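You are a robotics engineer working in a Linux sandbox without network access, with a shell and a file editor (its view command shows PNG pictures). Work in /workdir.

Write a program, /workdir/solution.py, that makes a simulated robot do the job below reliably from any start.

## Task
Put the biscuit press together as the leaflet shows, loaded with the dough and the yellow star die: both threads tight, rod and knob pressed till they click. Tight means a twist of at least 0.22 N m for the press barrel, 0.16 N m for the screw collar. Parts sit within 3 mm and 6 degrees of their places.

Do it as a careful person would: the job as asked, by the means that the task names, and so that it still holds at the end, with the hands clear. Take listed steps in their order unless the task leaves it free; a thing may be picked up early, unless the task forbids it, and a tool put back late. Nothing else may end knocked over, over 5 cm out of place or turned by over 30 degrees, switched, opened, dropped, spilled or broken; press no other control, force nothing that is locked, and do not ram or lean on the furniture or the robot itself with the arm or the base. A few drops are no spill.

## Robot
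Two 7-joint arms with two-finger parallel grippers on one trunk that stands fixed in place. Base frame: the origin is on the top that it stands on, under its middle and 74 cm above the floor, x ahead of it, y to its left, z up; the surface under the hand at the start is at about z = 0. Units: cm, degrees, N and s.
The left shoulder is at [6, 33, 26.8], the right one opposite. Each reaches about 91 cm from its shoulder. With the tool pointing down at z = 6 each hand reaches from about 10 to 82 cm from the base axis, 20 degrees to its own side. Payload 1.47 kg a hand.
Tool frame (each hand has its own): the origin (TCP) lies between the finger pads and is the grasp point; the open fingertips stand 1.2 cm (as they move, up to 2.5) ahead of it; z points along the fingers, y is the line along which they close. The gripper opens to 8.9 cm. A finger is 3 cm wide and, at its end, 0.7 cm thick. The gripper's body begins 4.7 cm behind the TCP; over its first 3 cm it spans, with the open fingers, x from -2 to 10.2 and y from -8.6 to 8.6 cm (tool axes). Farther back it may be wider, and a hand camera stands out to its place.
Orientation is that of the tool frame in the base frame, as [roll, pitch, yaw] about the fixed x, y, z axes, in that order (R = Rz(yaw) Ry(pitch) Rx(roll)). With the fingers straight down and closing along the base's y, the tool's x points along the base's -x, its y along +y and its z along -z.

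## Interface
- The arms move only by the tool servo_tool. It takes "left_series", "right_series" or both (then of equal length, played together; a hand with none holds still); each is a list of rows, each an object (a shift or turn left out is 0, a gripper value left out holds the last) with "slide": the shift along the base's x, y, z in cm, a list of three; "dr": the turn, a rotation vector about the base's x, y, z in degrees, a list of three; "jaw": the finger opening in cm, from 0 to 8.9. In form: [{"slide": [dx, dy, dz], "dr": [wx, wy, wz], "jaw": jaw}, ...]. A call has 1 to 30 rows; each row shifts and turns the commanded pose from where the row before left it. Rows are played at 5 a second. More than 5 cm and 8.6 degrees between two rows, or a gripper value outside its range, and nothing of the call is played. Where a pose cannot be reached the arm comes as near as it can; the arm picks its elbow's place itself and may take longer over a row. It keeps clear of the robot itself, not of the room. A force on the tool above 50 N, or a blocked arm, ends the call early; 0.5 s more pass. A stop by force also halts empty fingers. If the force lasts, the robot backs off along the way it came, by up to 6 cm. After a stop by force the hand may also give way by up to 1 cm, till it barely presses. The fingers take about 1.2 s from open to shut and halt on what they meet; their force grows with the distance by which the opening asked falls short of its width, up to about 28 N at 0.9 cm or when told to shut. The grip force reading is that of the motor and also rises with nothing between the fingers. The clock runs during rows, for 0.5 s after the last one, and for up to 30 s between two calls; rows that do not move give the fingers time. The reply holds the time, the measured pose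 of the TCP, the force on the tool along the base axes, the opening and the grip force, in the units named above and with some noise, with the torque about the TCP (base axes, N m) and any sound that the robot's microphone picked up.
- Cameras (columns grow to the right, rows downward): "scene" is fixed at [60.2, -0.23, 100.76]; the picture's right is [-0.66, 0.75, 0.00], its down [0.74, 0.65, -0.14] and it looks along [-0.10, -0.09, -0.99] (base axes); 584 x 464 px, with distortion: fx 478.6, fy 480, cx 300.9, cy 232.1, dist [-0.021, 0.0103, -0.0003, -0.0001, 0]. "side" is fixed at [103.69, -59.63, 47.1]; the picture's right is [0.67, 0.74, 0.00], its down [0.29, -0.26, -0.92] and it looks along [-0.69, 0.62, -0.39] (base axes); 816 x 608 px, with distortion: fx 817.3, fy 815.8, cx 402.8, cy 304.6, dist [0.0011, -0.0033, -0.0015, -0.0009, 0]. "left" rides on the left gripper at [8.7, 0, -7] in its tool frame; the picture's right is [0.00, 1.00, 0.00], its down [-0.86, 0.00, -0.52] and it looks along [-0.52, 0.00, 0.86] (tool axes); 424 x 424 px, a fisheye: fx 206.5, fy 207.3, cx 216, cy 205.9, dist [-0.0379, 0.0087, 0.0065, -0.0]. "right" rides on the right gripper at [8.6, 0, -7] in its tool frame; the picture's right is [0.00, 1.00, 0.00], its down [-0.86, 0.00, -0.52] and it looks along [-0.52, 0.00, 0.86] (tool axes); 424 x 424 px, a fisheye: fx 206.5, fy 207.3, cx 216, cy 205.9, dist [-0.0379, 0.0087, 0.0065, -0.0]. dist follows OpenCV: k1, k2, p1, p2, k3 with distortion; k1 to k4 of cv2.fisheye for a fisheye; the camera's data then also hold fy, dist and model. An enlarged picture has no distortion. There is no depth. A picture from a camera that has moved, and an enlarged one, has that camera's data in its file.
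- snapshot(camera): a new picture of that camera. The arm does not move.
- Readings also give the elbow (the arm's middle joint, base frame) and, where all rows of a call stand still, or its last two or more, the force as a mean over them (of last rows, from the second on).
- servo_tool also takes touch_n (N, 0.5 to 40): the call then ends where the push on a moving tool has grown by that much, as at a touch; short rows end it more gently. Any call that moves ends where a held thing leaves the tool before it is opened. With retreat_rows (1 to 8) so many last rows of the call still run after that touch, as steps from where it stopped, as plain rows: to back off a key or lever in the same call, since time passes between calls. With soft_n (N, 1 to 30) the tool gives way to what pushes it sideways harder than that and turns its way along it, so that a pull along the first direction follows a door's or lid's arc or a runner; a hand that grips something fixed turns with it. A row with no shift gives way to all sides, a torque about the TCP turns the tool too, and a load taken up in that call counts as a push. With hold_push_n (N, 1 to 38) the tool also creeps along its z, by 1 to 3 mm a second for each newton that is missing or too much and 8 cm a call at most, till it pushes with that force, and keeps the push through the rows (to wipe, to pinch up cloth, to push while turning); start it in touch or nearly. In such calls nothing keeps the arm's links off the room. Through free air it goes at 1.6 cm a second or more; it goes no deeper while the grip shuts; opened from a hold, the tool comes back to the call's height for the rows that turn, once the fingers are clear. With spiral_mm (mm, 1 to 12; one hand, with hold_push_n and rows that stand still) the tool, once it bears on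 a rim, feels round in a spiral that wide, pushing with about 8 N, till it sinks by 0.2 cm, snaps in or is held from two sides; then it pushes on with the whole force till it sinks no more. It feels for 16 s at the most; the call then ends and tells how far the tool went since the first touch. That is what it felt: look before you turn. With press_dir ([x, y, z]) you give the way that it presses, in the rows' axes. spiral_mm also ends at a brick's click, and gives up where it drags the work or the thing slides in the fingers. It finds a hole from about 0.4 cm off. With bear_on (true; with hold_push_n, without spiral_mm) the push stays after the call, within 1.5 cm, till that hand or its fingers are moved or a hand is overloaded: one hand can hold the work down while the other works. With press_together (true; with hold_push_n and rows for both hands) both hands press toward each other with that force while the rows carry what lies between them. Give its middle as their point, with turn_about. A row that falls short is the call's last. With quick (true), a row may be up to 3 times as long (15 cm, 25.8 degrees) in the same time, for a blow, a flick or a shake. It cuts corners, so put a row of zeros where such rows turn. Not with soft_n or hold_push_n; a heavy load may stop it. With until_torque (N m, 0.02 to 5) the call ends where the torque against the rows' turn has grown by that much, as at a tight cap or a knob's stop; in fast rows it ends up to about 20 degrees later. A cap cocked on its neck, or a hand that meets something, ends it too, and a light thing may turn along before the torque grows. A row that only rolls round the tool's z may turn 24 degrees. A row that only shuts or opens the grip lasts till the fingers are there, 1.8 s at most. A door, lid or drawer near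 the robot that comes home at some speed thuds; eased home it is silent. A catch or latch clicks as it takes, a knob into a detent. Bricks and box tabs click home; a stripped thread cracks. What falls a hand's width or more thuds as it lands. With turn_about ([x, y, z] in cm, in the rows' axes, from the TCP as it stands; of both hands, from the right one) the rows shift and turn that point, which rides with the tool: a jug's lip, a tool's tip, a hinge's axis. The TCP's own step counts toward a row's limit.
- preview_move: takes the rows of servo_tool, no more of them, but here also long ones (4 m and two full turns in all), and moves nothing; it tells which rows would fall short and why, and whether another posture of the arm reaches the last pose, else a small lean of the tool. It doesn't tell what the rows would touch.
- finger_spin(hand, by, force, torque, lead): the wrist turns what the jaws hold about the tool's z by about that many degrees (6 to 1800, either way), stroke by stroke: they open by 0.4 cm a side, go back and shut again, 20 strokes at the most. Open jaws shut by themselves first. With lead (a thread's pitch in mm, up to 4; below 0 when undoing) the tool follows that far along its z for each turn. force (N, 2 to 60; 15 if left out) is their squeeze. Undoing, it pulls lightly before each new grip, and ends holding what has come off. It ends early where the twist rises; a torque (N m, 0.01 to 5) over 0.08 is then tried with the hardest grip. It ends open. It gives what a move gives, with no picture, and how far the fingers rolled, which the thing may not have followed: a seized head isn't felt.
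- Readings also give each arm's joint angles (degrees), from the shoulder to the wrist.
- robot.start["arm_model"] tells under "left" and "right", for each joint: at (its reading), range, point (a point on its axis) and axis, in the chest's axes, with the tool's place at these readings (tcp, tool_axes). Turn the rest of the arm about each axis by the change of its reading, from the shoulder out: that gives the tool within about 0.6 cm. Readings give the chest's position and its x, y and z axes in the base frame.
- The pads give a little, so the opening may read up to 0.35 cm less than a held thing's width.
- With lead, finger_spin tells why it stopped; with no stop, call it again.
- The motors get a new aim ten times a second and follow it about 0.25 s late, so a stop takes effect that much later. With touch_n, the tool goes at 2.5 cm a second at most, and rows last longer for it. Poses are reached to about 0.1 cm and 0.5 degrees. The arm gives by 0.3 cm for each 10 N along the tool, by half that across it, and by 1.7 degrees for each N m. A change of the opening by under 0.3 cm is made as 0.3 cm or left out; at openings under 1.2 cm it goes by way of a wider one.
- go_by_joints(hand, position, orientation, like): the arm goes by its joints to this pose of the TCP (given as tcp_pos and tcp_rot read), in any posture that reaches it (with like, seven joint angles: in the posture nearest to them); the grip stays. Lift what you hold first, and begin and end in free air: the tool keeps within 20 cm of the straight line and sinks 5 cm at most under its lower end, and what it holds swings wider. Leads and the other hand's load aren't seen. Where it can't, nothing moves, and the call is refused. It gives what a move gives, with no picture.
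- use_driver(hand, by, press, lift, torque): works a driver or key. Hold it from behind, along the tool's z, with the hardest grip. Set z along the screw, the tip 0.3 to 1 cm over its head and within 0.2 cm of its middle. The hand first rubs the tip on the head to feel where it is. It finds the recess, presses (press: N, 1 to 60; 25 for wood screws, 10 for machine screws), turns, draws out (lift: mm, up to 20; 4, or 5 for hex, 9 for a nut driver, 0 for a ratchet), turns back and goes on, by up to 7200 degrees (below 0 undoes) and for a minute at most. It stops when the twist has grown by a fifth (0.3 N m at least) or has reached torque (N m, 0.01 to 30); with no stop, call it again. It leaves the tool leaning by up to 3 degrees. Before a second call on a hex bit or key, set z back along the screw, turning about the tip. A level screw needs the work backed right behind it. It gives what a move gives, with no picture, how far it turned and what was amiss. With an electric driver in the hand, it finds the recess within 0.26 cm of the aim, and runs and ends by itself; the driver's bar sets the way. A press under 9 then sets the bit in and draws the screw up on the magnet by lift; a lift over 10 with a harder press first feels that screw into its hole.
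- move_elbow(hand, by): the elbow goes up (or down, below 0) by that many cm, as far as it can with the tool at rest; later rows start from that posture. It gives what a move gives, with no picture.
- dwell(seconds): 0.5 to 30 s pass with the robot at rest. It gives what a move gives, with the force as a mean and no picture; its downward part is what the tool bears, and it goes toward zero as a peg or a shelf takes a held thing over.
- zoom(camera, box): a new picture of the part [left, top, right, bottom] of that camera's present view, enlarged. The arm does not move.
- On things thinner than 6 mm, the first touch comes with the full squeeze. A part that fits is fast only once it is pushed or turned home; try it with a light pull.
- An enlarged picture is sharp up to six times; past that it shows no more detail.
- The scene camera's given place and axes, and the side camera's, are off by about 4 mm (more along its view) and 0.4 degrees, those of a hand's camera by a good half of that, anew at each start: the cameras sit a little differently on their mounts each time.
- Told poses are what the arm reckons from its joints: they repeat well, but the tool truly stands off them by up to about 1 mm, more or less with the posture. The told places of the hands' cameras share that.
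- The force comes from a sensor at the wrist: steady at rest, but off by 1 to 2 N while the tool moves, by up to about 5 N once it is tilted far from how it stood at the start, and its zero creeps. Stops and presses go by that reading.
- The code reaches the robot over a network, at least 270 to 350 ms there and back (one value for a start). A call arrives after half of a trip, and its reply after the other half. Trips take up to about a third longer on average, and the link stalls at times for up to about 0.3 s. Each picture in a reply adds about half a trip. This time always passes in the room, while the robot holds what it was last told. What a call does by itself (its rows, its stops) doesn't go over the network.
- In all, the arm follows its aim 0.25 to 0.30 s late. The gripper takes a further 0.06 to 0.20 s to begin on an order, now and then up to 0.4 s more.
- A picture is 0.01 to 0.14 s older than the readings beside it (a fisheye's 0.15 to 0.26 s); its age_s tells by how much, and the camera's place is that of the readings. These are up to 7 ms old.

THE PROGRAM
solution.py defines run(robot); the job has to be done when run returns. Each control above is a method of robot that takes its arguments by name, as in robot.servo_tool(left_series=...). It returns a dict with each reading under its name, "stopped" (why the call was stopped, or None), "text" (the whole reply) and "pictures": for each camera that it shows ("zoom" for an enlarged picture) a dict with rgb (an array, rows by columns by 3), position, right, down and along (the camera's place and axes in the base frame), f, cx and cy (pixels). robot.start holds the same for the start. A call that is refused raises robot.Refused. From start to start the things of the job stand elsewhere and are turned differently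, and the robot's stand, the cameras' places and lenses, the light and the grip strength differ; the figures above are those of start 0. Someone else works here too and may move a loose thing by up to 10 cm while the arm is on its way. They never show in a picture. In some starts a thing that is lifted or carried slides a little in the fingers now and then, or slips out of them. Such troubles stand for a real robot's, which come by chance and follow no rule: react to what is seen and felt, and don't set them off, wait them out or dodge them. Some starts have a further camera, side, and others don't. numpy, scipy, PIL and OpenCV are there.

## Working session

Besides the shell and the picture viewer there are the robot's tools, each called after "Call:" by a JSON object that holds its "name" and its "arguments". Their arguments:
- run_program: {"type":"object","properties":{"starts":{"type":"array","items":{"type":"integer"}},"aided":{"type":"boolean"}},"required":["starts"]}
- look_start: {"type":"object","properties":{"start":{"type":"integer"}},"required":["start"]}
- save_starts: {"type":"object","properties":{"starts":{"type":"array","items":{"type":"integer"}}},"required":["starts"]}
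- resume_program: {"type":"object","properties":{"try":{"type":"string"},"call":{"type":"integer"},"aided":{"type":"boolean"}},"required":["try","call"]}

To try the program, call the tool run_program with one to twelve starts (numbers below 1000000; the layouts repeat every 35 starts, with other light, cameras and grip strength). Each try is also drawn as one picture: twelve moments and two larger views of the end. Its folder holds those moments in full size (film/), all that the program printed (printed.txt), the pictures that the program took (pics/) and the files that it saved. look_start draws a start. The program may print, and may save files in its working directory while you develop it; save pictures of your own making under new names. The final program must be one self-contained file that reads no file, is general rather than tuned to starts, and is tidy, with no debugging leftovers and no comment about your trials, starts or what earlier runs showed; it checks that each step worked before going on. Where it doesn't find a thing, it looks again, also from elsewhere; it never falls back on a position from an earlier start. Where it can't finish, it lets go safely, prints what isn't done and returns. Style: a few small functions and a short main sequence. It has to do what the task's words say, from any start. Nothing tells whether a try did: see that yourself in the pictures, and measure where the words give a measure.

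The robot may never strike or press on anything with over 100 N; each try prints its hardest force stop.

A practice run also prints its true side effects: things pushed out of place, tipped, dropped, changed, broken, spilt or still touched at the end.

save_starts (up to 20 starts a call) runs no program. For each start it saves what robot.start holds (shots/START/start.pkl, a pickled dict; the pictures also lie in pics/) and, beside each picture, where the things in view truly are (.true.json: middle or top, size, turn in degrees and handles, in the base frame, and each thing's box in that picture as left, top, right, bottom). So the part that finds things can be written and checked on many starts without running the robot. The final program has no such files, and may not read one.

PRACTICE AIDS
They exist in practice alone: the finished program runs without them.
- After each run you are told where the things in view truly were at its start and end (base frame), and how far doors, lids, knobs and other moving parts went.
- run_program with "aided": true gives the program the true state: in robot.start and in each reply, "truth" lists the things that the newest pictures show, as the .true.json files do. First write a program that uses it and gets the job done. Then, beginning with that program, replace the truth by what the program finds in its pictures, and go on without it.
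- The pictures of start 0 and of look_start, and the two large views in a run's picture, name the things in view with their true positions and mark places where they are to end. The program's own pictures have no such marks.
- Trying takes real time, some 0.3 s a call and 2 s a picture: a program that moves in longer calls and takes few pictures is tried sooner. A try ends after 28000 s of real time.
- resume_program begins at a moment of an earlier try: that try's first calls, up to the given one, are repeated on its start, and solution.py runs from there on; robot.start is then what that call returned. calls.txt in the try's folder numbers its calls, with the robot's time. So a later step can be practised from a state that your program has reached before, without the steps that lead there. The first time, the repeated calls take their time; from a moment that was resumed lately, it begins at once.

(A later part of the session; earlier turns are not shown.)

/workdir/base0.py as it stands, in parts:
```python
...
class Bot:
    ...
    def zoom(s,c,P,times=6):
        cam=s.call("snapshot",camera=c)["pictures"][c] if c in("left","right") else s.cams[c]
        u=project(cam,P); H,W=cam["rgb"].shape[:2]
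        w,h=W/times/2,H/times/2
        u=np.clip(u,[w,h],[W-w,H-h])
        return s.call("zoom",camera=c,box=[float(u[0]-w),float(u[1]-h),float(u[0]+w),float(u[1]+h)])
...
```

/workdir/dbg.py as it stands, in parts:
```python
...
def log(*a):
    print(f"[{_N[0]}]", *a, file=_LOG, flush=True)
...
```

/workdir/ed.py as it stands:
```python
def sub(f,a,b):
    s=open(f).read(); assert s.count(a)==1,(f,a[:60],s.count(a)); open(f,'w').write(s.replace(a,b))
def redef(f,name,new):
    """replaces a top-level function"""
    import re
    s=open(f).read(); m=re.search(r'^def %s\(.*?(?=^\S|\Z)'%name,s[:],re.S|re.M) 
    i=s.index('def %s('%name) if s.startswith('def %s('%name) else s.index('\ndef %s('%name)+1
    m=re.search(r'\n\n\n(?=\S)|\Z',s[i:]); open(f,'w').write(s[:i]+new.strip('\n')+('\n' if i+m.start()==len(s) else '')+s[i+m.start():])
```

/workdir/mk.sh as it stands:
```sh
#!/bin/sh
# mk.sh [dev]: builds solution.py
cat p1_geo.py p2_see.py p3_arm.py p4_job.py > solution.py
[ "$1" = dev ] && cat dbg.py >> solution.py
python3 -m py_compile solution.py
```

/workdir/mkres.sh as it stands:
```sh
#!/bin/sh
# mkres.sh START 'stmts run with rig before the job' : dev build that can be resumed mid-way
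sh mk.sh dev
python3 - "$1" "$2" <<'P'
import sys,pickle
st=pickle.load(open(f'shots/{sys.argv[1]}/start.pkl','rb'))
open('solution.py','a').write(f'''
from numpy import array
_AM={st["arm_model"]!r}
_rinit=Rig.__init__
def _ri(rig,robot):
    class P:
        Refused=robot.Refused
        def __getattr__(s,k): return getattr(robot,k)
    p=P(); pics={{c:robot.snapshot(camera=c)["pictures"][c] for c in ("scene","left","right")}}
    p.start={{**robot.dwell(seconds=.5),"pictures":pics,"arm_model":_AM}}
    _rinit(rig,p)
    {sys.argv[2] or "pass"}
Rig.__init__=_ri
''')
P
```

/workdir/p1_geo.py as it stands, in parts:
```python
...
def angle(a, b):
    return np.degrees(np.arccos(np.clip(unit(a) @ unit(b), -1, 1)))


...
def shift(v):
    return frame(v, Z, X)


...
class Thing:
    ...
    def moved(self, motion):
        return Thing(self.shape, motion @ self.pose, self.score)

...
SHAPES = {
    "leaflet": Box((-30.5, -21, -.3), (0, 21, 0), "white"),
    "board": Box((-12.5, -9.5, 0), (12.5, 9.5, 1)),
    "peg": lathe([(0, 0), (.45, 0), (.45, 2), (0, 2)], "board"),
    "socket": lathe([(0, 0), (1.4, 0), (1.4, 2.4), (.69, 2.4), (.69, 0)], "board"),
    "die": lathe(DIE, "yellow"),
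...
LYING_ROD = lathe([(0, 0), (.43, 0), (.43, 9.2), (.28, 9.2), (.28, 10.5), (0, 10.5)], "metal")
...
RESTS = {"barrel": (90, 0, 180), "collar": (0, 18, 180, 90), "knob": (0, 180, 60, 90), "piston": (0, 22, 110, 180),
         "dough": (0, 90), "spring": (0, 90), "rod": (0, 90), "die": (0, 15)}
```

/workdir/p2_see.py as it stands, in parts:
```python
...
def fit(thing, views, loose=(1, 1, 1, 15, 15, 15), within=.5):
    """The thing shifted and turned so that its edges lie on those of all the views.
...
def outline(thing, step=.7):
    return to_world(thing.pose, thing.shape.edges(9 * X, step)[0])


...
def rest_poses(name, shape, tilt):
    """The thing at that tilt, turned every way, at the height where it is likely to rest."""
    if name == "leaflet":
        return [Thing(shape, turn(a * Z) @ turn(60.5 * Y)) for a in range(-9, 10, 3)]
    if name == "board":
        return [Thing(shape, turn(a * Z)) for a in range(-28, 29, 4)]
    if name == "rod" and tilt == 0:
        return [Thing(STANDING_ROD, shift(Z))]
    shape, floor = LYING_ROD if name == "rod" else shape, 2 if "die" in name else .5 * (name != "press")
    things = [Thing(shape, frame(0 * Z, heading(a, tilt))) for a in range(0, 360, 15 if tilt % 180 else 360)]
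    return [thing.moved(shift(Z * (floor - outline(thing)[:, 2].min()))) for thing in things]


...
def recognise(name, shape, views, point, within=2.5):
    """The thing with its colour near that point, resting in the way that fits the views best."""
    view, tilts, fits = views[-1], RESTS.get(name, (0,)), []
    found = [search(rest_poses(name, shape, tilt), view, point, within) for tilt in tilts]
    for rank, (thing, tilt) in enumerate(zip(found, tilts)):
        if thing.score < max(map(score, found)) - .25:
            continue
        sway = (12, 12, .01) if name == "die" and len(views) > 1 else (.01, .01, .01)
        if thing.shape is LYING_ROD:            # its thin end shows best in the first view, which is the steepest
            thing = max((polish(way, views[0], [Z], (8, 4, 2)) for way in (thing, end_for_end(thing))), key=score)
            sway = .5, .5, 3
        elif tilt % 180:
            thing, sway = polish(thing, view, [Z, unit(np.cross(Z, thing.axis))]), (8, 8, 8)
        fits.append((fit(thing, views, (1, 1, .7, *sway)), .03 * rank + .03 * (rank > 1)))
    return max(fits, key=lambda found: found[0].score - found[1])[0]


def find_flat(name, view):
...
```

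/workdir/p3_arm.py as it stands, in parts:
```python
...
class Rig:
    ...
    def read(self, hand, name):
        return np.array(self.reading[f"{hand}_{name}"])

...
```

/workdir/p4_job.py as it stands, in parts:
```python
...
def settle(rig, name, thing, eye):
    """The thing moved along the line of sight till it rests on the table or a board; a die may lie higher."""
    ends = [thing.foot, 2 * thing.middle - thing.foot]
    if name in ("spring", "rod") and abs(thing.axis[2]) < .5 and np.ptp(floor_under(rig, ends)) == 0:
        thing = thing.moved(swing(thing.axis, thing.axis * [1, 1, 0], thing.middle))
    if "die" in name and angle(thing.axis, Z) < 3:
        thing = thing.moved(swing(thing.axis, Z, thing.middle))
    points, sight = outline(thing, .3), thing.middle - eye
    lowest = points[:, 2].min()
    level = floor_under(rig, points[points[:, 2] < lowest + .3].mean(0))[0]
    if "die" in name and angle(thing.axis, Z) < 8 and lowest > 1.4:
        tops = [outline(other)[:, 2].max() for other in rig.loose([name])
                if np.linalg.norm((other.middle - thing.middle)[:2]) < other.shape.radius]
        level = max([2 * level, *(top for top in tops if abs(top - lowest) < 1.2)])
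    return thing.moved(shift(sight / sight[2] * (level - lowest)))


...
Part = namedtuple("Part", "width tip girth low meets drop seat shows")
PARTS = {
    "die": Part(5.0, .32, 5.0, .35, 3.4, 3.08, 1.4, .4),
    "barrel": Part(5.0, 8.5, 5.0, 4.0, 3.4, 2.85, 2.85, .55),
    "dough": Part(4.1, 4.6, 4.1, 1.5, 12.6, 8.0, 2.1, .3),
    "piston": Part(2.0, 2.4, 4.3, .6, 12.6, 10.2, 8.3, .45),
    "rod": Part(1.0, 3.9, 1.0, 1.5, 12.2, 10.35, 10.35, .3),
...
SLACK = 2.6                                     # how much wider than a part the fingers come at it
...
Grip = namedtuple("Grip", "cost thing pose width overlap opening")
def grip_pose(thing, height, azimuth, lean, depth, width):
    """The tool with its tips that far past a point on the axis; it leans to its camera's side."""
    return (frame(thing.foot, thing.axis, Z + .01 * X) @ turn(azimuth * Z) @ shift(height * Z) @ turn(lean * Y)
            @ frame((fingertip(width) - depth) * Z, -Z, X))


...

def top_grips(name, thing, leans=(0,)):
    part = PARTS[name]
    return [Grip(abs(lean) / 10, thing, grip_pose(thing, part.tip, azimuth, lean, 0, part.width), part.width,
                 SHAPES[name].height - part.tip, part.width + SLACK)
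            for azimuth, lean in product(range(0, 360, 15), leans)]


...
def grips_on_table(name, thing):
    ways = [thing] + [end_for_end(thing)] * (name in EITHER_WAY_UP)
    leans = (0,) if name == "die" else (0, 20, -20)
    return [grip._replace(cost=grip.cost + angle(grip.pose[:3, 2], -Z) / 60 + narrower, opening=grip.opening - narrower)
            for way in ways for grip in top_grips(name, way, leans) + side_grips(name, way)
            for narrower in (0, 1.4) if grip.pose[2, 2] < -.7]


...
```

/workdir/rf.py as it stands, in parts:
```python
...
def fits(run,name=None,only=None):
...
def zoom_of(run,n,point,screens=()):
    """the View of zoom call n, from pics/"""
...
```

View /workdir/runs/033_start109/film.png

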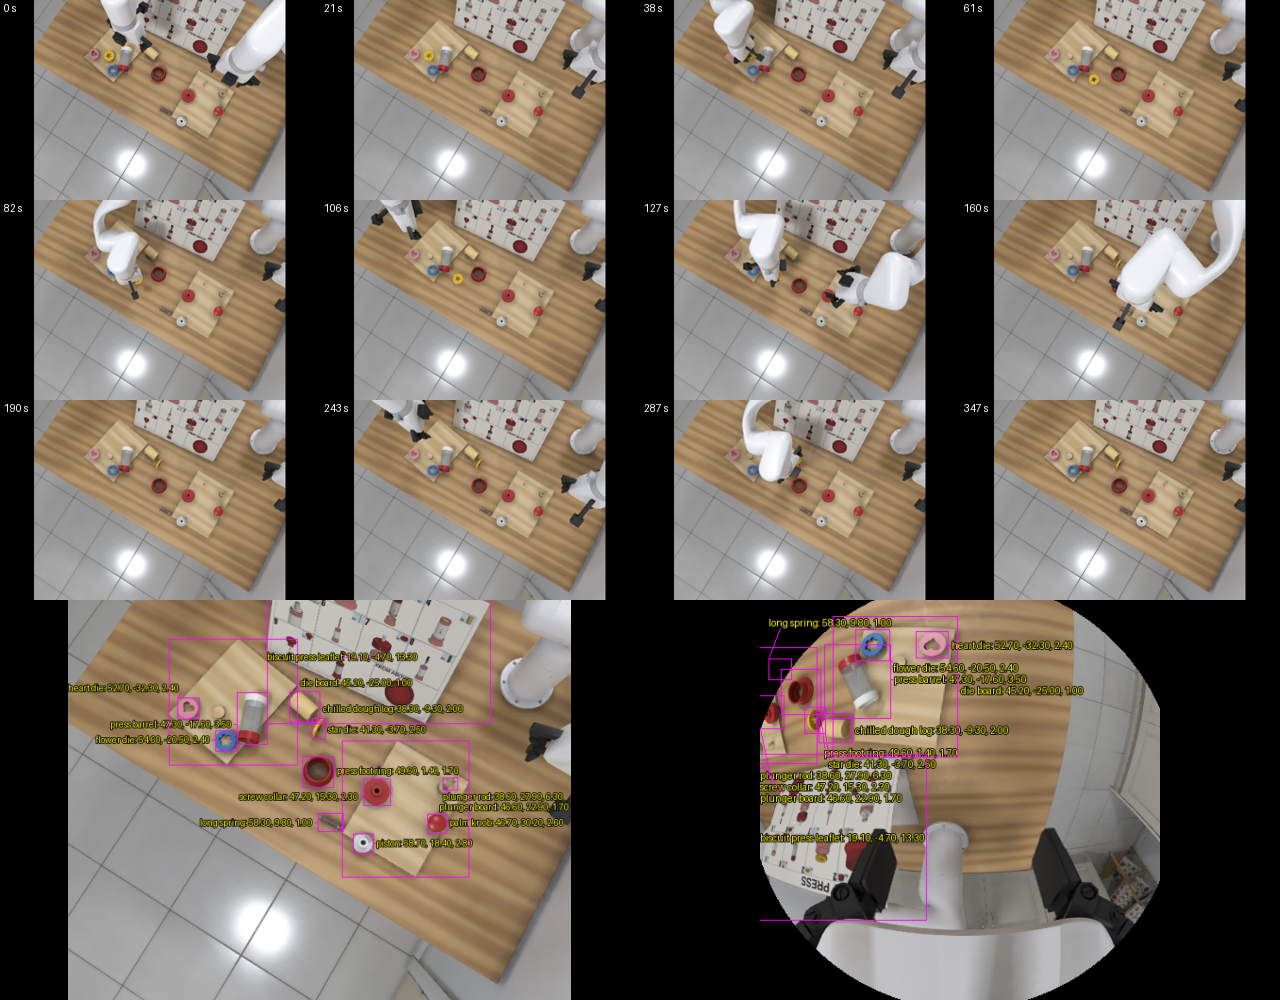

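```bash
cd /workdir && cat > exp2.py <<'E'
import numpy as np
def run(robot):
    def show(tag, r):
        T = {t['name']: t for t in robot.zoom(camera='right', box=[100, 150, 330, 400]).get('truth', [])}
        d = T.get('star die')
        print(tag, f"t{r['time']:.0f} op {r['right_opening']} F{r['right_grip_force']}", np.round(np.array(d['centre']) - r['right_tcp_pos'], 2) if d else None, d and d.get('tilt'), r.get('heard') or '', (r['stopped'] or '')[:40])
        return r['right_opening'] > 4
    r = robot.dwell(seconds=.5); p = np.array(r['right_tcp_pos']); rot = r['right_tcp_rot']
    goal = np.array([49.8, -25.9, 2.05 + TIP + 2.246])
    robot.servo_tool(right_series=[{'slide': list((goal - p) / 9)}] * 9)
    show('shut', robot.servo_tool(right_series=[{'jaw': 0}, {}, {}, {}]))
    show('up', robot.servo_tool(right_series=[{'slide': [0, 0, 1]}] * 10))
    for k in range(10):
        for q, yaw in (([49.8, -26.1, 16.2], rot[2]), ([45.1, -1.5, 16.2], 35), ([45.1, -1.5, 8.5], 35)) if k == 0 else [([[49.8, -26.1, 16.2], [45.1, -1.5, 16.2]][k % 2], 35)]:
            if not show(f'go{k}', robot.go_by_joints(hand='right', position=q, orientation=[180, 0, rot[2]])): return
E
(echo "TIP=-.5"; cat exp2.py) > solution.py
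```

```text
(no output)
```

Call:
{"name": "resume_program", "arguments": {"try": "033_start109", "call": 26, "aided": true}}

```text
start 109: the program ran to its end; ended at 72 s after 30 calls; force stops 0; side effects: press star is still touched; picture: runs/034_start109/film.png
truly, at the start (base frame, cm): press foot ring middle [45.1, -1.7, 1.7], turned 108.0 degrees; star die middle [49.7, -25.7, 2.4], turned 81.0 degrees; chilled dough log middle [38.3, -9.3, 2.0], turned 169.0 degrees; piston middle [58.7, 18.4, 2.8], turned -4.0 degrees; long spring middle [58.3, 9.8, 1.0], turned 3.0 degrees; press barrel middle [47.5, -18.1, 3.5], turned 159.0 degrees; plunger rod middle [38.6, 27.9, 6.3], turned 90.0 degrees; screw collar middle [47.2, 15.3, 2.3], turned -93.0 degrees; palm knob middle [46.7, 30.2, 2.6], turned 136.0 degrees; flower die middle [54.6, -20.5, 2.4], turned 81.0 degrees; die board middle [45.2, -25.0, 1.0], turned 81.0 degrees; plunger board middle [46.6, 22.9, 1.7], turned 90.0 degrees; biscuit press leaflet middle [18.8, -4.4, 13.3], turned 94.0 degrees; heart die middle [52.7, -32.3, 2.4], turned 81.0 degrees
truly, at the end (base frame, cm): press foot ring middle [45.1, -1.7, 1.7], turned 108.0 degrees; star die middle [45.0, -1.3, 14.4], turned 79.0 degrees; chilled dough log middle [38.3, -9.3, 2.0], turned 169.0 degrees; piston middle [58.7, 18.4, 2.8], turned -4.0 degrees; long spring middle [58.3, 9.8, 1.0], turned 3.0 degrees; press barrel middle [47.3, -17.6, 3.5], turned 111.0 degrees; plunger rod middle [38.6, 27.9, 6.3], turned 90.0 degrees; screw collar middle [47.2, 15.3, 2.3], turned -93.0 degrees; palm knob middle [46.7, 30.2, 2.6], turned 136.0 degrees; flower die middle [54.6, -20.5, 2.4], turned 81.0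 degrees; biscuit press leaflet middle [18.8, -4.4, 13.3], turned 94.0 degrees; die board middle [45.2, -25.0, 1.0], turned 81.0 degrees; plunger board middle [46.6, 22.9, 1.7], turned 90.0 degrees; heart die middle [52.7, -32.3, 2.4], turned 81.0 degrees
shut t40 op 4.88 F27.4 [-0.13  0.18 -1.37] 0  
up t43 op 4.88 F27.1 [-0.12  0.13 -1.4 ] 0  
go0 t44 op 4.88 F27.2 [-0.08  0.2  -1.43] 0  
go0 t47 op 4.84 F27.6 [-0.06  0.14 -1.68] 0  
go0 t49 op 4.84 F27.4 [-0.13  0.16 -1.68] 0  
go1 t51 op 4.84 F27.7 [-0.1   0.1  -1.81] 0  
go2 t54 op 4.84 F27.2 [-0.04  0.19 -1.82] 0  
go3 t57 op 4.84 F27.8 [-0.12  0.21 -1.78] 0  
go4 t60 op 4.84 F27.1 [-0.03  0.18 -1.78] 0  
go5 t62 op 4.84 F27.8 [-0.15  0.23 -1.8 ] 0  
go6 t65 op 4.84 F27.4 [-0.13  0.23 -1.79] 0  
go7 t67 op 4.84 F27.5 [-0.02  0.14 -1.81] 0  
go8 t69 op 4.84 F27.0 [-0.01  0.26 -1.81] 0  
go9 t71 op 4.84 F27.2 [-0.05  0.07 -1.81] 0
```

```bash
cd /workdir && cat > exp3.py <<'E'
import numpy as np
def run(robot):
    def T():
        return {t['name']: t for t in robot.zoom(camera='right', box=[60, 100, 370, 410]).get('truth', [])}
    def go(d, n, **k):
        return robot.servo_tool(right_series=[{'slide': list(np.array(d, float) / n)}] * n, **k)
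    r = robot.dwell(seconds=.5); p = np.array(r['right_tcp_pos'])
    r = go([45.1, -1.7, p[2]] - p, 12); r = go([0, 0, 7.5 - r['right_tcp_pos'][2]], 5)
    for _ in range(2):
        t = T(); d = np.array(t['press foot ring']['centre']) - t['star die']['centre']
        r = go([d[0] + OFF[0], d[1] + OFF[1], 0], 1)
    r = go([0, 0, 5.4 - r['right_tcp_pos'][2]], 16, touch_n=4)
    r = go([0, 0, .1], 1)
    t = T(); print('before', r['right_tcp_pos'], t['star die']['centre'], t['press foot ring']['centre'])
    robot.servo_tool(right_series=[{'jaw': 7.3}, {}, {}, {}]); go([0, 0, 4], 3)
    t = T(); print('after', t['star die']['centre'], t['star die'].get('tilt'), t['press foot ring']['centre'])
E
(echo "OFF=(.25,0)"; cat exp3.py) > solution.py; sed -n 26,34p runs/034_start109/calls.txt; head -3 runs/034_start109/calls.txt
```

```text
26 33.3 s go_by_joints
27 34.6 s dwell
28 37.2 s servo_tool
29 39.6 s servo_tool
30 39.9 s zoom
31 42.9 s servo_tool
32 43.1 s zoom
33 44.4 s go_by_joints
34 44.6 s zoom
1 2.6 s go_by_joints
2 5.1 s go_by_joints
3 7.6 s go_by_joints
```

Call:
{"name": "resume_program", "arguments": {"try": "034_start109", "call": 32, "aided": true}}

```text
start 109: the program ran to its end; ended at 62 s after 13 calls; force stops 0; side effects: none; picture: runs/035_start109/film.png
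truly, at the start (base frame, cm): press foot ring middle [45.1, -1.7, 1.7], turned 108.0 degrees; star die middle [49.7, -25.7, 2.4], turned 81.0 degrees; chilled dough log middle [38.3, -9.3, 2.0], turned 169.0 degrees; piston middle [58.7, 18.4, 2.8], turned -4.0 degrees; long spring middle [58.3, 9.8, 1.0], turned 3.0 degrees; press barrel middle [47.5, -18.1, 3.5], turned 159.0 degrees; plunger rod middle [38.6, 27.9, 6.3], turned 90.0 degrees; screw collar middle [47.2, 15.3, 2.3], turned -93.0 degrees; palm knob middle [46.7, 30.2, 2.6], turned 136.0 degrees; flower die middle [54.6, -20.5, 2.4], turned 81.0 degrees; die board middle [45.2, -25.0, 1.0], turned 81.0 degrees; plunger board middle [46.6, 22.9, 1.7], turned 90.0 degrees; biscuit press leaflet middle [18.8, -4.4, 13.3], turned 94.0 degrees; heart die middle [52.7, -32.3, 2.4], turned 81.0 degrees
truly, at the end (base frame, cm): press foot ring middle [45.1, -1.7, 1.7], turned 108.0 degrees; star die middle [45.1, -1.8, 1.8], turned 87.0 degrees; chilled dough log middle [38.3, -9.3, 2.0], turned 169.0 degrees; piston middle [58.7, 18.4, 2.8], turned -4.0 degrees; long spring middle [58.3, 9.8, 1.0], turned 3.0 degrees; press barrel middle [47.3, -17.6, 3.5], turned 111.0 degrees; plunger rod middle [38.6, 27.9, 6.3], turned 90.0 degrees; screw collar middle [47.2, 15.3, 2.3], turned -93.0 degrees; palm knob middle [46.7, 30.2, 2.6], turned 136.0 degrees; flower die middle [54.6, -20.5, 2.4], turned 81.0 degrees; die board middle [45.2, -25.0, 1.0], turned 81.0 degrees; biscuit press leaflet middle [18.8, -4.4, 13.3], turned 94.0 degrees; plunger board middle [46.6, 22.9, 1.7], turned 90.0 degrees; heart die middle [52.7, -32.3, 2.4], turned 81.0 degrees
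before [45.5, -1.83, 5.87] [45.4, -1.7, 4.4] [45.1, -1.7, 1.7]
after [45.1, -1.8, 1.8] 0 [45.1, -1.7, 1.7]
```

```bash
cd /workdir && (echo "OFF=(-.1,.2)"; cat exp3.py) > solution.py
```

```text
(no output)
```

Call:
{"name": "resume_program", "arguments": {"try": "034_start109", "call": 32, "aided": true}}

```text
start 109: the program ran to its end; ended at 62 s after 13 calls; force stops 0; side effects: none; picture: runs/036_start109/film.png
truly, at the start (base frame, cm): press foot ring middle [45.1, -1.7, 1.7], turned 108.0 degrees; star die middle [49.7, -25.7, 2.4], turned 81.0 degrees; chilled dough log middle [38.3, -9.3, 2.0], turned 169.0 degrees; piston middle [58.7, 18.4, 2.8], turned -4.0 degrees; long spring middle [58.3, 9.8, 1.0], turned 3.0 degrees; press barrel middle [47.5, -18.1, 3.5], turned 159.0 degrees; plunger rod middle [38.6, 27.9, 6.3], turned 90.0 degrees; screw collar middle [47.2, 15.3, 2.3], turned -93.0 degrees; palm knob middle [46.7, 30.2, 2.6], turned 136.0 degrees; flower die middle [54.6, -20.5, 2.4], turned 81.0 degrees; die board middle [45.2, -25.0, 1.0], turned 81.0 degrees; plunger board middle [46.6, 22.9, 1.7], turned 90.0 degrees; biscuit press leaflet middle [18.8, -4.4, 13.3], turned 94.0 degrees; heart die middle [52.7, -32.3, 2.4], turned 81.0 degrees
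truly, at the end (base frame, cm): press foot ring middle [45.1, -1.7, 1.7], turned 108.0 degrees; star die middle [45.1, -1.7, 1.8], turned 78.0 degrees; chilled dough log middle [38.3, -9.3, 2.0], turned 169.0 degrees; piston middle [58.7, 18.4, 2.8], turned -4.0 degrees; long spring middle [58.3, 9.8, 1.0], turned 3.0 degrees; press barrel middle [47.3, -17.6, 3.5], turned 111.0 degrees; plunger rod middle [38.6, 27.9, 6.3], turned 90.0 degrees; screw collar middle [47.2, 15.3, 2.3], turned -93.0 degrees; palm knob middle [46.7, 30.2, 2.6], turned 136.0 degrees; flower die middle [54.6, -20.5, 2.4], turned 81.0 degrees; die board middle [45.2, -25.0, 1.0], turned 81.0 degrees; biscuit press leaflet middle [18.8, -4.4, 13.3], turned 94.0 degrees; plunger board middle [46.6, 22.9, 1.7], turned 90.0 degrees; heart die middle [52.7, -32.3, 2.4], turned 81.0 degrees
before [45.12, -1.71, 5.86] [45.0, -1.6, 4.4] [45.2, -1.7, 1.7]
after [45.1, -1.7, 1.8] 0 [45.1, -1.7, 1.7]
```

```bash
cd /workdir && (echo "OFF=(-.3,-.3)"; cat exp3.py) > solution.py
```

```text
(no output)
```

Call:
{"name": "resume_program", "arguments": {"try": "034_start109", "call": 32, "aided": true}}

```text
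start 109: the program ran to its end; ended at 62 s after 13 calls; force stops 0; side effects: none; picture: runs/037_start109/film.png
truly, at the start (base frame, cm): press foot ring middle [45.1, -1.7, 1.7], turned 108.0 degrees; star die middle [49.7, -25.7, 2.4], turned 81.0 degrees; chilled dough log middle [38.3, -9.3, 2.0], turned 169.0 degrees; piston middle [58.7, 18.4, 2.8], turned -4.0 degrees; long spring middle [58.3, 9.8, 1.0], turned 3.0 degrees; press barrel middle [47.5, -18.1, 3.5], turned 159.0 degrees; plunger rod middle [38.6, 27.9, 6.3], turned 90.0 degrees; screw collar middle [47.2, 15.3, 2.3], turned -93.0 degrees; palm knob middle [46.7, 30.2, 2.6], turned 136.0 degrees; flower die middle [54.6, -20.5, 2.4], turned 81.0 degrees; die board middle [45.2, -25.0, 1.0], turned 81.0 degrees; plunger board middle [46.6, 22.9, 1.7], turned 90.0 degrees; biscuit press leaflet middle [18.8, -4.4, 13.3], turned 94.0 degrees; heart die middle [52.7, -32.3, 2.4], turned 81.0 degrees
truly, at the end (base frame, cm): press foot ring middle [45.2, -1.6, 1.7], turned 108.0 degrees; star die middle [45.6, -1.5, 2.7], turned 140.0 degrees; chilled dough log middle [38.3, -9.3, 2.0], turned 169.0 degrees; piston middle [58.7, 18.4, 2.8], turned -4.0 degrees; long spring middle [58.3, 9.8, 1.0], turned 3.0 degrees; press barrel middle [47.3, -17.6, 3.5], turned 111.0 degrees; plunger rod middle [38.6, 27.9, 6.3], turned 90.0 degrees; screw collar middle [47.2, 15.3, 2.3], turned -93.0 degrees; palm knob middle [46.7, 30.2, 2.6], turned 136.0 degrees; flower die middle [54.6, -20.5, 2.4], turned 81.0 degrees; die board middle [45.2, -25.0, 1.0], turned 81.0 degrees; biscuit press leaflet middle [18.8, -4.4, 13.3], turned 94.0 degrees; plunger board middle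 [46.6, 22.9, 1.7], turned 90.0 degrees; heart die middle [52.7, -32.3, 2.4], turned 81.0 degrees
before [44.88, -2.08, 5.86] [44.8, -2.0, 4.2] [45.3, -1.6, 1.7]
after [45.6, -1.5, 2.7] 127 [45.2, -1.6, 1.7]
```

```bash
cd /workdir && cat > /tmp/c.py <<'E'
from ed import *
f='p4_job.py'
sub(f,'''Part(5.0, .32, 5.0, .35, 3.4, 3.08, 1.4, .4)''','''Part(5.0, -.2, 5.0, .35, 3.4, 3.4, 1.4, .4)''')
redef(f,'top_grips','''
def top_grips(name, thing, leans=(0,), rises=(0,)):
    part = PARTS[name]
    return [Grip(abs(lean) / 10 + 6 * rise, thing, grip_pose(thing, part.tip + rise, azimuth, lean, 0, part.width),
                 part.width, SHAPES[name].height - part.tip, part.width + SLACK)
            for azimuth, lean, rise in product(range(0, 360, 15), leans, rises)]
''')
sub(f,'''    leans = (0,) if name == "die" else (0, 20, -20)
''','''    choice = {"rises": (0, .33)} if name == "die" else {"leans": (0, 20, -20)}
''')
sub(f,'''top_grips(name, way, leans) + side''','''top_grips(name, way, **choice) + side''')
sub(f,'''    if "die" in name and angle(thing.axis, Z) < 3:
        thing''','''    flat_die = "die" in name and angle(thing.axis, Z) < 6
    if flat_die:
        thing''')
sub(f,'''    if "die" in name and angle(thing.axis, Z) < 8 and lowest > 1.4:''','''    if flat_die and lowest > 1.4:''')
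sub('p1_geo.py','"die": (0, 15)','"die": (0, 90, 20, 55)')
sub('p2_see.py','''    shape, floor = LYING_ROD if name == "rod" else shape, 2 if "die" in name else .5 * (name != "press")
''','''    shape = LYING_ROD if name == "rod" else shape
    floors = (2, .5) if "die" in name and tilt == 0 else (.5 * (name != "press"),)
''')
sub('p2_see.py','''    return [thing.moved(shift(Z * (floor - outline(thing)[:, 2].min()))) for thing in things]''','''    return [thing.moved(shift(Z * (floor - outline(thing)[:, 2].min()))) for thing, floor in product(things, floors)]''')
E
python3 - < /tmp/c.py
cat > /tmp/c.py <<'E'
exec(open('rf.py').read())
import glob,re
for d in sorted(glob.glob('runs/03[0-3]*')):
    L=open(d+'/log.txt').read(); run=d.split('/')[1]; out=[]
    for m in re.finditer(r"rec die sc ([\d.]+) foot \[([^\]]*)\] tilt ([\d.]+) err \[([^\]]*)\] true tilt (\d+) (\[.*\])",L):
        foot=np.array(m[2].split(),float); err=np.array(m[4].split(),float); tags=eval(m[6])
        if m[5]=='0' and len(tags)==1 and 'scene' not in tags[0]: continue
        try: views=[zoom_of(run,int(t[:3]),foot) for t in tags]
        except Exception as e: out.append('skip'); continue
        f=recognise('die',SHAPES['die'],views,foot+.35*Z)
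        out.append(f"{tags[-1][:5]}{len(tags)} tt{m[5]} t{angle(f.axis,Z):.0f} s{f.score:.2f} z{f.middle[2]:.1f}")
    print(run,' | '.join(out))
E
python3 - < /tmp/c.py
```

```text
030_start11 008_s1 tt0 t0 s0.91 z2.3 | 023_r2 tt0 t0 s0.91 z2.2
030_start13 008_s1 tt0 t0 s0.89 z2.2 | 023_r2 tt0 t0 s0.91 z2.7 | 059_s1 tt161 t0 s0.91 z2.2 | 065_s1 tt161 t0 s0.90 z2.2 | 071_s1 tt161 t0 s0.91 z0.7 | 077_s1 tt161 t0 s0.91 z0.7 | 083_s1 tt161 t0 s0.91 z2.2 | 089_s1 tt161 t0 s0.91 z0.7 | 095_s1 tt161 t0 s0.91 z2.2
030_start14 008_s1 tt0 t0 s0.91 z2.1 | 025_r2 tt0 t0 s0.90 z2.3 | 041_s1 tt13 t0 s0.87 z0.6 | 047_r1 tt13 t0 s0.87 z1.9 | 049_r2 tt13 t8 s0.89 z1.6
030_start15 008_s1 tt0 t0 s0.89 z0.8 | 023_r2 tt0 t0 s0.90 z2.3
030_start16 008_s1 tt0 t0 s0.90 z2.2 | 023_r2 tt0 t0 s0.90 z2.6
031_start13 008_s1 tt0 t0 s0.89 z2.2 | 023_r2 tt0 t0 s0.91 z2.6
032_start13 005_s1 tt161 t0 s0.89 z2.2 | skip | skip | skip | 038_r1 tt165 t0 s0.87 z2.0 | 040_r2 tt165 t12 s0.57 z2.2
033_start106 008_s1 tt0 t0 s0.91 z2.3 | 026_r2 tt0 t0 s0.91 z2.3
033_start109 008_s1 tt0 t0 s0.92 z2.1 | 025_r2 tt0 t0 s0.91 z2.7 | 042_s1 tt180 t0 s0.92 z0.5 | 048_r1 tt180 t0 s0.90 z0.7 | 050_r2 tt180 t0 s0.90 z0.6 | 063_s1 tt180 t0 s0.90 z0.5 | 070_r1 tt180 t0 s0.91 z0.7 | 072_r2 tt180 t1 s0.91 z0.8 | 122_s1 tt90 t91 s0.87 z2.7 | 129_l1 tt90 t90 s0.92 z2.4 | 135_r1 tt90 t90 s0.92 z2.7 | 137_r2 tt90 t90 s0.91 z2.8 | 147_s1 tt90 t91 s0.87 z2.8 | 148_s1 tt90 t89 s0.86 z2.8 | 151_l1 tt90 t89 s0.87 z2.6 | 158_r1 tt90 t90 s0.91 z2.6 | 167_s1 tt90 t91 s0.86 z2.7 | 168_s1 tt90 t89 s0.86 z2.7 | 171_l1 tt90 t91 s0.87 z2.5 | 177_r1 tt90 t90 s0.92 z2.7 | 180_r2 tt90 t90 s0.93 z2.8 | 190_s1 tt90 t91 s0.86 z2.7 | 191_s1 tt90 t91 s0.86 z2.8 | 194_l1 tt90 t91 s0.86 z2.6 | 200_r1 tt90 t90 s0.94 z2.7 | 208_s1 tt90 t91 s0.85 z2.7 |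 209_s1 tt90 t89 s0.87 z2.7 | 212_l1 tt90 t91 s0.86 z2.6 | 219_r1 tt90 t90 s0.91 z2.6
033_start71 008_s1 tt0 t0 s0.90 z2.3 | 025_r2 tt0 t0 s0.91 z2.0
033_start74 008_s1 tt0 t0 s0.91 z2.1 | 025_r2 tt0 t0 s0.90 z2.2
033_start83 008_s1 tt0 t0 s0.87 z2.2 | 026_r2 tt0 t1 s0.88 z2.1
033_start84 008_s1 tt0 t0 s0.91 z2.2 | 025_r2 tt0 t1 s0.90 z2.4
```

```bash
cd /workdir && cat > /tmp/e.py <<'E'
from ed import *
f='p2_see.py'
sub(f,'''    floors = (2, .5) if "die" in name and tilt == 0 else (.5 * (name != "press"),)
''','''    floors = {"press": [0], "die": [2, .5][tilt > 0:], "blue die": [2], "pink die": [2]}.get(name, [.5])
''')
sub(f,'''        sway = (12, 12, .01) if name == "die" and len(views) > 1 else (.01, .01, .01)
''','''        sway = .01, .01, .01
''')
sub(f,'''(8, 8, 8)
        fits.append''','''(8, 8, 8)
        elif name == "die" and len(views) > 1:  # it may lean a little, which takes two views to tell
            sway = 12, 12, .01
            thing = fit(thing, views, (1, 1, .7, *sway))
        fits.append''')
E
python3 - < /tmp/e.py; sed -i "s/03\[0-3\]/03[013]/" /tmp/c.py; python3 - < /tmp/c.py | sed 's/| [0-9]*_s1 tt\(161\|90\)[^|]*//g'; sed -n '/^def rest_poses/,/^def blobs/p' p2_see.py
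```

```text
030_start11 008_s1 tt0 t0 s0.91 z2.3 | 023_r2 tt0 t0 s0.91 z2.2
030_start13 008_s1 tt0 t0 s0.89 z2.2 | 023_r2 tt0 t0 s0.91 z2.7 
030_start14 008_s1 tt0 t0 s0.91 z2.1 | 025_r2 tt0 t0 s0.90 z2.3 | 041_s1 tt13 t0 s0.87 z0.6 | 047_r1 tt13 t0 s0.87 z1.9 | 049_r2 tt13 t14 s0.89 z1.8
030_start15 008_s1 tt0 t0 s0.89 z0.8 | 023_r2 tt0 t0 s0.90 z2.3
030_start16 008_s1 tt0 t0 s0.90 z2.2 | 023_r2 tt0 t0 s0.90 z2.6
031_start13 008_s1 tt0 t0 s0.89 z2.2 | 023_r2 tt0 t0 s0.91 z2.6
033_start106 008_s1 tt0 t0 s0.91 z2.3 | 026_r2 tt0 t0 s0.91 z2.3
033_start109 008_s1 tt0 t0 s0.92 z2.1 | 025_r2 tt0 t0 s0.91 z2.7 | 042_s1 tt180 t0 s0.92 z0.5 | 048_r1 tt180 t0 s0.90 z0.7 | 050_r2 tt180 t0 s0.90 z0.6 | 063_s1 tt180 t0 s0.90 z0.5 | 070_r1 tt180 t0 s0.91 z0.7 | 072_r2 tt180 t1 s0.91 z0.8 | 129_l1 tt90 t90 s0.92 z2.4 | 135_r1 tt90 t90 s0.92 z2.7 | 137_r2 tt90 t90 s0.91 z2.8 | 151_l1 tt90 t89 s0.87 z2.6 | 158_r1 tt90 t90 s0.91 z2.6 | 171_l1 tt90 t91 s0.87 z2.5 | 177_r1 tt90 t90 s0.92 z2.7 | 180_r2 tt90 t90 s0.93 z2.8 | 194_l1 tt90 t91 s0.86 z2.6 | 200_r1 tt90 t90 s0.94 z2.7 | 212_l1 tt90 t91 s0.86 z2.6 | 219_r1 tt90 t90 s0.91 z2.6
033_start71 008_s1 tt0 t0 s0.90 z2.3 | 025_r2 tt0 t0 s0.91 z2.0
033_start74 008_s1 tt0 t0 s0.91 z2.1 | 025_r2 tt0 t0 s0.90 z2.2
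033_start83 008_s1 tt0 t0 s0.87 z2.2 | 026_r2 tt0 t1 s0.88 z2.1
033_start84 008_s1 tt0 t0 s0.91 z2.2 | 025_r2 tt0 t1 s0.90 z2.4
def rest_poses(name, shape, tilt):
    """The thing at that tilt, turned every way, at the height where it is likely to rest."""
    if name == "leaflet":
        return [Thing(shape, turn(a * Z) @ turn(60.5 * Y)) for a in range(-9, 10, 3)]
    if name == "board":
        return [Thing(shape, turn(a * Z)) for a in range(-28, 29, 4)]
    if name == "rod" and tilt == 0:
        return [Thing(STANDING_ROD, shift(Z))]
    shape = LYING_ROD if name == "rod" else shape
    floors = {"press": [0], "die": [2, .5][tilt > 0:], "blue die": [2], "pink die": [2]}.get(name, [.5])
    things = [Thing(shape, frame(0 * Z, heading(a, tilt))) for a in range(0, 360, 15 if tilt % 180 else 360)]
    return [thing.moved(shift(Z * (floor - outline(thing)[:, 2].min()))) for thing, floor in product(things, floors)]


def blobs(view, shape, count, screens=()):
```

```bash
cd /workdir && cat > /tmp/e.py <<'E'
from ed import *
sub('p4_job.py','flat_die and lowest > 1.4','flat_die and lowest > 1.5')
sub('p2_see.py','''    floors = {"press": [0], "die": [2, .5][tilt > 0:], "blue die": [2], "pink die": [2]}.get(name, [.5])
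''','''    floors = {"press": [0], "die": [.5] if tilt else [2, .5], "blue die": [2], "pink die": [2]}.get(name, [.5])
''')
E
python3 - < /tmp/e.py; mkdir -p shots/109 && cp shots/4/start.pkl shots/109/ ; grep -c . runs/033_start109/calls.txt; sed -n 117,121p runs/033_start109/calls.txt
```

```text
225
117 184.6 s servo_tool
118 186.2 s servo_tool
119 188.7 s go_by_joints
120 188.9 s zoom
121 189.5 s zoom
```

Call:
{"name": "save_starts", "arguments": {"starts": [109]}}

```text
shots/109: start.pkl, pics/000_scene.true.json, pics/000_right.true.json, pics/000_left.true.json, pics/000_side.true.json
```

```bash
cd /workdir && sh mkres.sh 109 'persist(rig,"die"); raise Setback("end of test")' && python3 -m py_compile solution.py
```

```text
(no output)
```

Call:
{"name": "resume_program", "arguments": {"try": "033_start109", "call": 119, "aided": true}}

```text
start 109: the program ran to its end; ended at 293 s after 77 calls; force stops 0; side effects: none; picture: runs/039_start109/film.png
truly, at the start (base frame, cm): press foot ring middle [45.1, -1.7, 1.7], turned 108.0 degrees; star die middle [49.7, -25.7, 2.4], turned 81.0 degrees; chilled dough log middle [38.3, -9.3, 2.0], turned 169.0 degrees; piston middle [58.7, 18.4, 2.8], turned -4.0 degrees; long spring middle [58.3, 9.8, 1.0], turned 3.0 degrees; press barrel middle [47.5, -18.1, 3.5], turned 159.0 degrees; plunger rod middle [38.6, 27.9, 6.3], turned 90.0 degrees; screw collar middle [47.2, 15.3, 2.3], turned -93.0 degrees; palm knob middle [46.7, 30.2, 2.6], turned 136.0 degrees; flower die middle [54.6, -20.5, 2.4], turned 81.0 degrees; die board middle [45.2, -25.0, 1.0], turned 81.0 degrees; plunger board middle [46.6, 22.9, 1.7], turned 90.0 degrees; biscuit press leaflet middle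 [18.8, -4.4, 13.3], turned 94.0 degrees; heart die middle [52.7, -32.3, 2.4], turned 81.0 degrees
truly, at the end (base frame, cm): press foot ring middle [48.8, -4.4, 1.7], turned 121.0 degrees; star die middle [48.9, -4.4, 1.8], turned -43.0 degrees; chilled dough log middle [38.3, -9.3, 2.0], turned 169.0 degrees; piston middle [58.7, 18.4, 2.8], turned -4.0 degrees; long spring middle [58.3, 9.8, 1.0], turned 3.0 degrees; press barrel middle [47.3, -17.6, 3.5], turned 111.0 degrees; plunger rod middle [38.6, 27.9, 6.3], turned 90.0 degrees; screw collar middle [47.2, 15.3, 2.3], turned -93.0 degrees; palm knob middle [46.7, 30.2, 2.6], turned 136.0 degrees; plunger board middle [46.6, 22.9, 1.7], turned 90.0 degrees; heart die middle [52.7, -32.3, 2.4], turned 81.0 degrees; biscuit press leaflet middle [18.8, -4.4, 13.3], turned 94.0 degrees; die board middle [45.2, -25.0, 1.0], turned 81.0 degrees; flower die middle [54.6, -20.5, 2.4], turned 81.0 degrees
Setback: the die slipped from the fingers.
Traceback (most recent call last):
  File "solution.py", line 1625, in run
    try: _run(robot)
         ~~~~^^^^^^^
  File "solution.py", line 1522, in run
    rig, left = Rig(robot), list(PARTS)
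                ~~~^^^^^^^
  File "solution.py", line 1640, in _ri
    persist(rig,"die"); raise Setback("end of test")
                        ^^^^^^^^^^^^^^^^^^^^^^^^^^^^
<run_path>.Setback: end of test
```

```bash
cd /workdir && d=$(ls -d runs/* | tail -1); echo $d; grep -v "jaw 8.9" $d/log.txt | sed 's/ q \[[^]]*\]//; s/  */ /g' | sed -n '/> pick_up/,$p' | head -70 | cut -c1-170
```

```text
runs/039_start109
[17] > pick_up ['die']
[17] easiest -> ('right', 'z', array([-0., 0., -1.]), 'x', array([ 0.71, 0.71, -0. ]), array([ -9., -30., 0., 156., -0., 54., -54.])) 0.5s
[18] t207 R jaw 7.6 [ 35.05 -37.98 32.06] F [ 0.2 -0.2 -0.5] Mz 0.0 op 7.6 0.1 
[19] t209 R joints [ 35.51 -37.68 16.31] F [ 0. -0.2 -0.3] Mz 0.0 op 7.6 0.0 
[20] rec die sc 0.89 foot [ 35.36 -38.31 0.27] tilt 0.0 ['020_right']
[20] easiest -> ('right', 'z', array([-0., 0., -1.]), 'x', array([ 0.71, 0.71, -0. ]), array([-10., -16., 0., 163., -0., 33., -55.])) 0.2s
[21] t212 R joints [ 35.25 -38.43 7.32] F [ 0.1 0. -0.4] Mz 0.0 op 7.6 0.0 
[22] rec die sc 0.89 foot [ 35.37 -38.33 0.24] tilt 0.2 ['020_right', '022_right']
[22] easiest -> ('right', 'z', array([-0., -0., -1.]), 'x', array([ 0.71, 0.71, -0. ]), array([-11., -14., 0., 163., -0., 31., -56.])) 0.3s
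[23] t214 R joints [ 35.28 -38.41 6.31] F [ 0.3 -0.2 -0.1] Mz 0.0 op 7.6 0.1 
[24] t217 R 10 rows [ 35.25 -38.46 2.42] F [ 0.1 0. -0.1] Mz 0.0 op 7.6 0.0 
[25] t219 R jaw 0.0 [ 35.26 -38.46 2.45] F [ 0.1 -0.1 0.1] Mz 0.0 op 4.96 27.7 
[27] t224 R 10 rows [ 35.26 -38.41 11.47] F [ 0.2 -0.2 -0.4] Mz 0.0 op 4.96 28.1 
[27] > put_in ['right', 'die']
[27] > line_up ['right', 'die']
[29] t228 L joints [48.96 12.36 19.01] F [0.5 0.4 0.1] Mz -0.04 op 8.88 0.1 
[30] t229 R joints [ 35.27 -38.42 15.99] F [ 0.2 0.2 -0.4] Mz 0.0 op 4.96 28.1 
[31] REFUSED go_by_joints the die slipped from the fingers {'position': array([48.9, -4.2, 15.9]), 'like': array([ 33.9, 12.9, 0. , 112.5, 0. , 54.5, -1.1])}
[31] SETBACK in line_up the die slipped from the fingers
[31] > recover []
[34] t237 R jaw 2.0 [ 45.95 -25.03 18.12] F [ 0.3 -0.1 -0.3] Mz 0.0 op 2.0 0.0 
[34] > do_step ['die']
[34] > survey ['press', 'die']
[35] t239 L joints [35. 38. 31.94] F [ 0.1 -0.1 0.4] Mz 0.0 op 8.88 0.0 
[36] t241 R joints [ 35.01 -38.05 32.09] F [ 0.2 0.2 -0.2] Mz -0.01 op 2.0 0.1 
[38] rec press sc 0.94 foot [48.9 -4.16 -0.03] tilt 0.0 err [ 0.1 0.24 -0.03] true tilt 0 ['038_scene']
[39] rec die sc 0.92 foot [ 44.15 -31.24 0.35] tilt 0.0 err [-0.05 0.06 -0.7 ] true tilt 180 ['039_scene']
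[40] rec spring sc 0.18 foot [11.13 27.67 0.61] tilt 0.0 err [-47.17 17.87 2.41] true tilt 90 ['040_scene']
[41] rec spring sc 0.12 foot [11.41 37.48 0.5 ] tilt 0.0 err [-46.89 27.68 2.3 ] true tilt 90 ['041_scene']
[42] rec spring sc 0.19 foot [11.62 27.71 0.4 ] tilt 0.0 err [-46.68 17.91 2.2 ] true tilt 90 ['042_scene']
[42] > pick_up ['die']
[42] easiest -> ('right', 'z', array([-0., -0., -1.]), 'x', array([ 1., -0., -0.]), array([ 3., -12., 0., 140., -0., 53., 3.])) 0.4s
[43] t248 R jaw 7.6 [ 35.03 -38. 31.99] F [ 0.3 0.1 -0.4] Mz 0.0 op 7.6 0.0 
[44] t250 R joints [ 44.25 -30.87 17.23] F [ 0.1 -0.1 -0.1] Mz 0.0 op 7.6 0.0 
[45] rec die sc 0.89 foot [ 44.25 -31.49 1.37] tilt 0.0 err [ 0.05 -0.19 0.32] true tilt 180 ['045_right']
[45] easiest -> ('right', 'z', array([ 0., 0., -1.]), 'x', array([0.97, 0.26, 0. ]), array([ 2., -2., 0., 146., -0., 36., -13.])) 0.2s
[46] t252 R joints [ 44.1 -31.53 8.22] F [-0.1 0. -0.8] Mz 0.0 op 7.6 0.0 
[47] rec die sc 0.90 foot [ 44.21 -31.5 1.25] tilt 0.4 err [ 0.01 -0.2 0.2 ] true tilt 180 ['045_right', '047_right']
[47] easiest -> ('right', 'z', array([ 0., 0., -1.]), 'x', array([1., 0., 0.]), array([ 2., -0., 0., 147., -0., 34., 2.])) 0.2s
[48] t255 R joints [ 44.08 -31.54 7.32] F [ 0.1 0. -0.2] Mz 0.0 op 7.6 0.1 
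[49] t258 R 10 rows [ 44.03 -31.57 3.39] F [ 0.3 -0.2 -0.1] Mz 0.0 op 7.6 0.1 
[50] t260 R jaw 0.0 [ 44.07 -31.58 3.44] F [ 0.5 -0.2 0.5] Mz 0.01 op 4.92 26.8 
[52] t265 R 10 rows [ 44.08 -31.54 12.38] F [ 0.1 -0.1 -0.7] Mz 0.0 op 4.92 26.6 
[52] > put_in ['right', 'die']
[52] > line_up ['right', 'die']
[54] t269 L joints [48.96 12.39 18.94] F [-0.2 0.5 0.4] Mz 0.01 op 8.88 0.1 
[55] t270 R joints [ 44.08 -31.59 15.98] F [ 0.4 -0.2 -0.5] Mz 0.01 op 4.92 27.3 
[56] t272 R joints [49.01 -4.36 15.97] F [ 0.3 -0.1 -0.2] Mz 0.0 op 4.88 26.2 
[57] t274 R joints [48.94 -4.11 7.9 ] F [ 0.3 0.1 -0.4] Mz 0.0 op 4.88 26.5 
[59] fit press sc 0.90 foot [48.72 -4.65 -0.24] tilt 0.2 err [-0.08 -0.26 -0.24] true tilt 0 ['058_right', '059_left']
[59] fit die sc 0.83 foot [48.84 -4.29 5.27] tilt 0.6 err [-0.15 -0.3 -0.18] true tilt 180 ['058_right', '059_left']
[59] fit die sc 0.83 foot [48.84 -4.3 5.27] tilt 0.6 err [-0.15 -0.3 -0.18] true tilt 180 ['058_right', '059_left']
[60] t277 R 1 rows [48.77 -4.51 7.76] F [ 0.2 0. -0.5] Mz 0.0 op 4.88 25.9 
[62] fit press sc 0.87 foot [48.72 -4.64 -0.23] tilt 0.1 err [-0.08 -0.24 -0.23] true tilt 0 ['061_right', '062_left']
[62] fit die sc 0.81 foot [48.67 -4.67 5.11] tilt 0.6 err [-0.13 -0.37 -0.24] true tilt 180 ['061_right', '062_left']
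[62] fit die sc 0.81 foot [48.67 -4.67 5.11] tilt 0.6 err [-0.13 -0.37 -0.24] true tilt 180 ['061_right', '062_left']
[62] > lower ['right', 'die']
[63] t279 R 3 rows [48.86 -4.57 6.35] F [ 0.1 0. -0.2] Mz 0.01 op 4.88 25.5 
[64] t281 R 7 rows [48.85 -4.42 5.76] F [ 0.2 -0.1 3.1] Mz -0.02 op 4.88 26.2 
[65] fit press sc 0.91 foot [48.74 -4.56 -0.17] tilt 0.1 err [-0.07 -0.16 -0.17] true tilt 0 ['065_left']
[65] > press_down ['right', 'die']
[66] t283 R 1 rows [48.75 -4.44 5.77] F [ 0.1 -0.1 0.5] Mz 0.0 op 4.88 26.0 
[67] t285 R jaw 7.3 [48.75 -4.44 5.77] F [ 0.2 0. -0.3] Mz 0.0 op 7.28 0.0 
[68] t286 R 2 rows [48.77 -4.46 9.02] F [ 0.1 -0.1 -0.2] Mz 0.0 op 7.28 0.0 
[68] > check ['die']
[69] t288 R joints [48.78 -4.57 15.27] F [ 0.4 0.3 -0.2] Mz 0.01 op 7.28 0.0 
[70] t290 R joints [ 34.97 -37.99 32.08] F [ 0.3 -0.3 -0.3] Mz 0.0 op 7.28 0.1 
[72] t292 L joints [48.77 11.91 18.98] F [0.2 0.2 0.6] Mz -0.02 op 8.88 0.1 
[73] fit press sc 0.78 foot [48.72 -4.48 -0.13] tilt 0.1 err [-0.08 -0.08 -0.13] true tilt 0 ['073_left']
[73] fit die sc 0.68 foot [48.74 -4.49 1.28] tilt 0.8 err [-0.16 -0.09 -0.17] true tilt 180 ['073_left']
```

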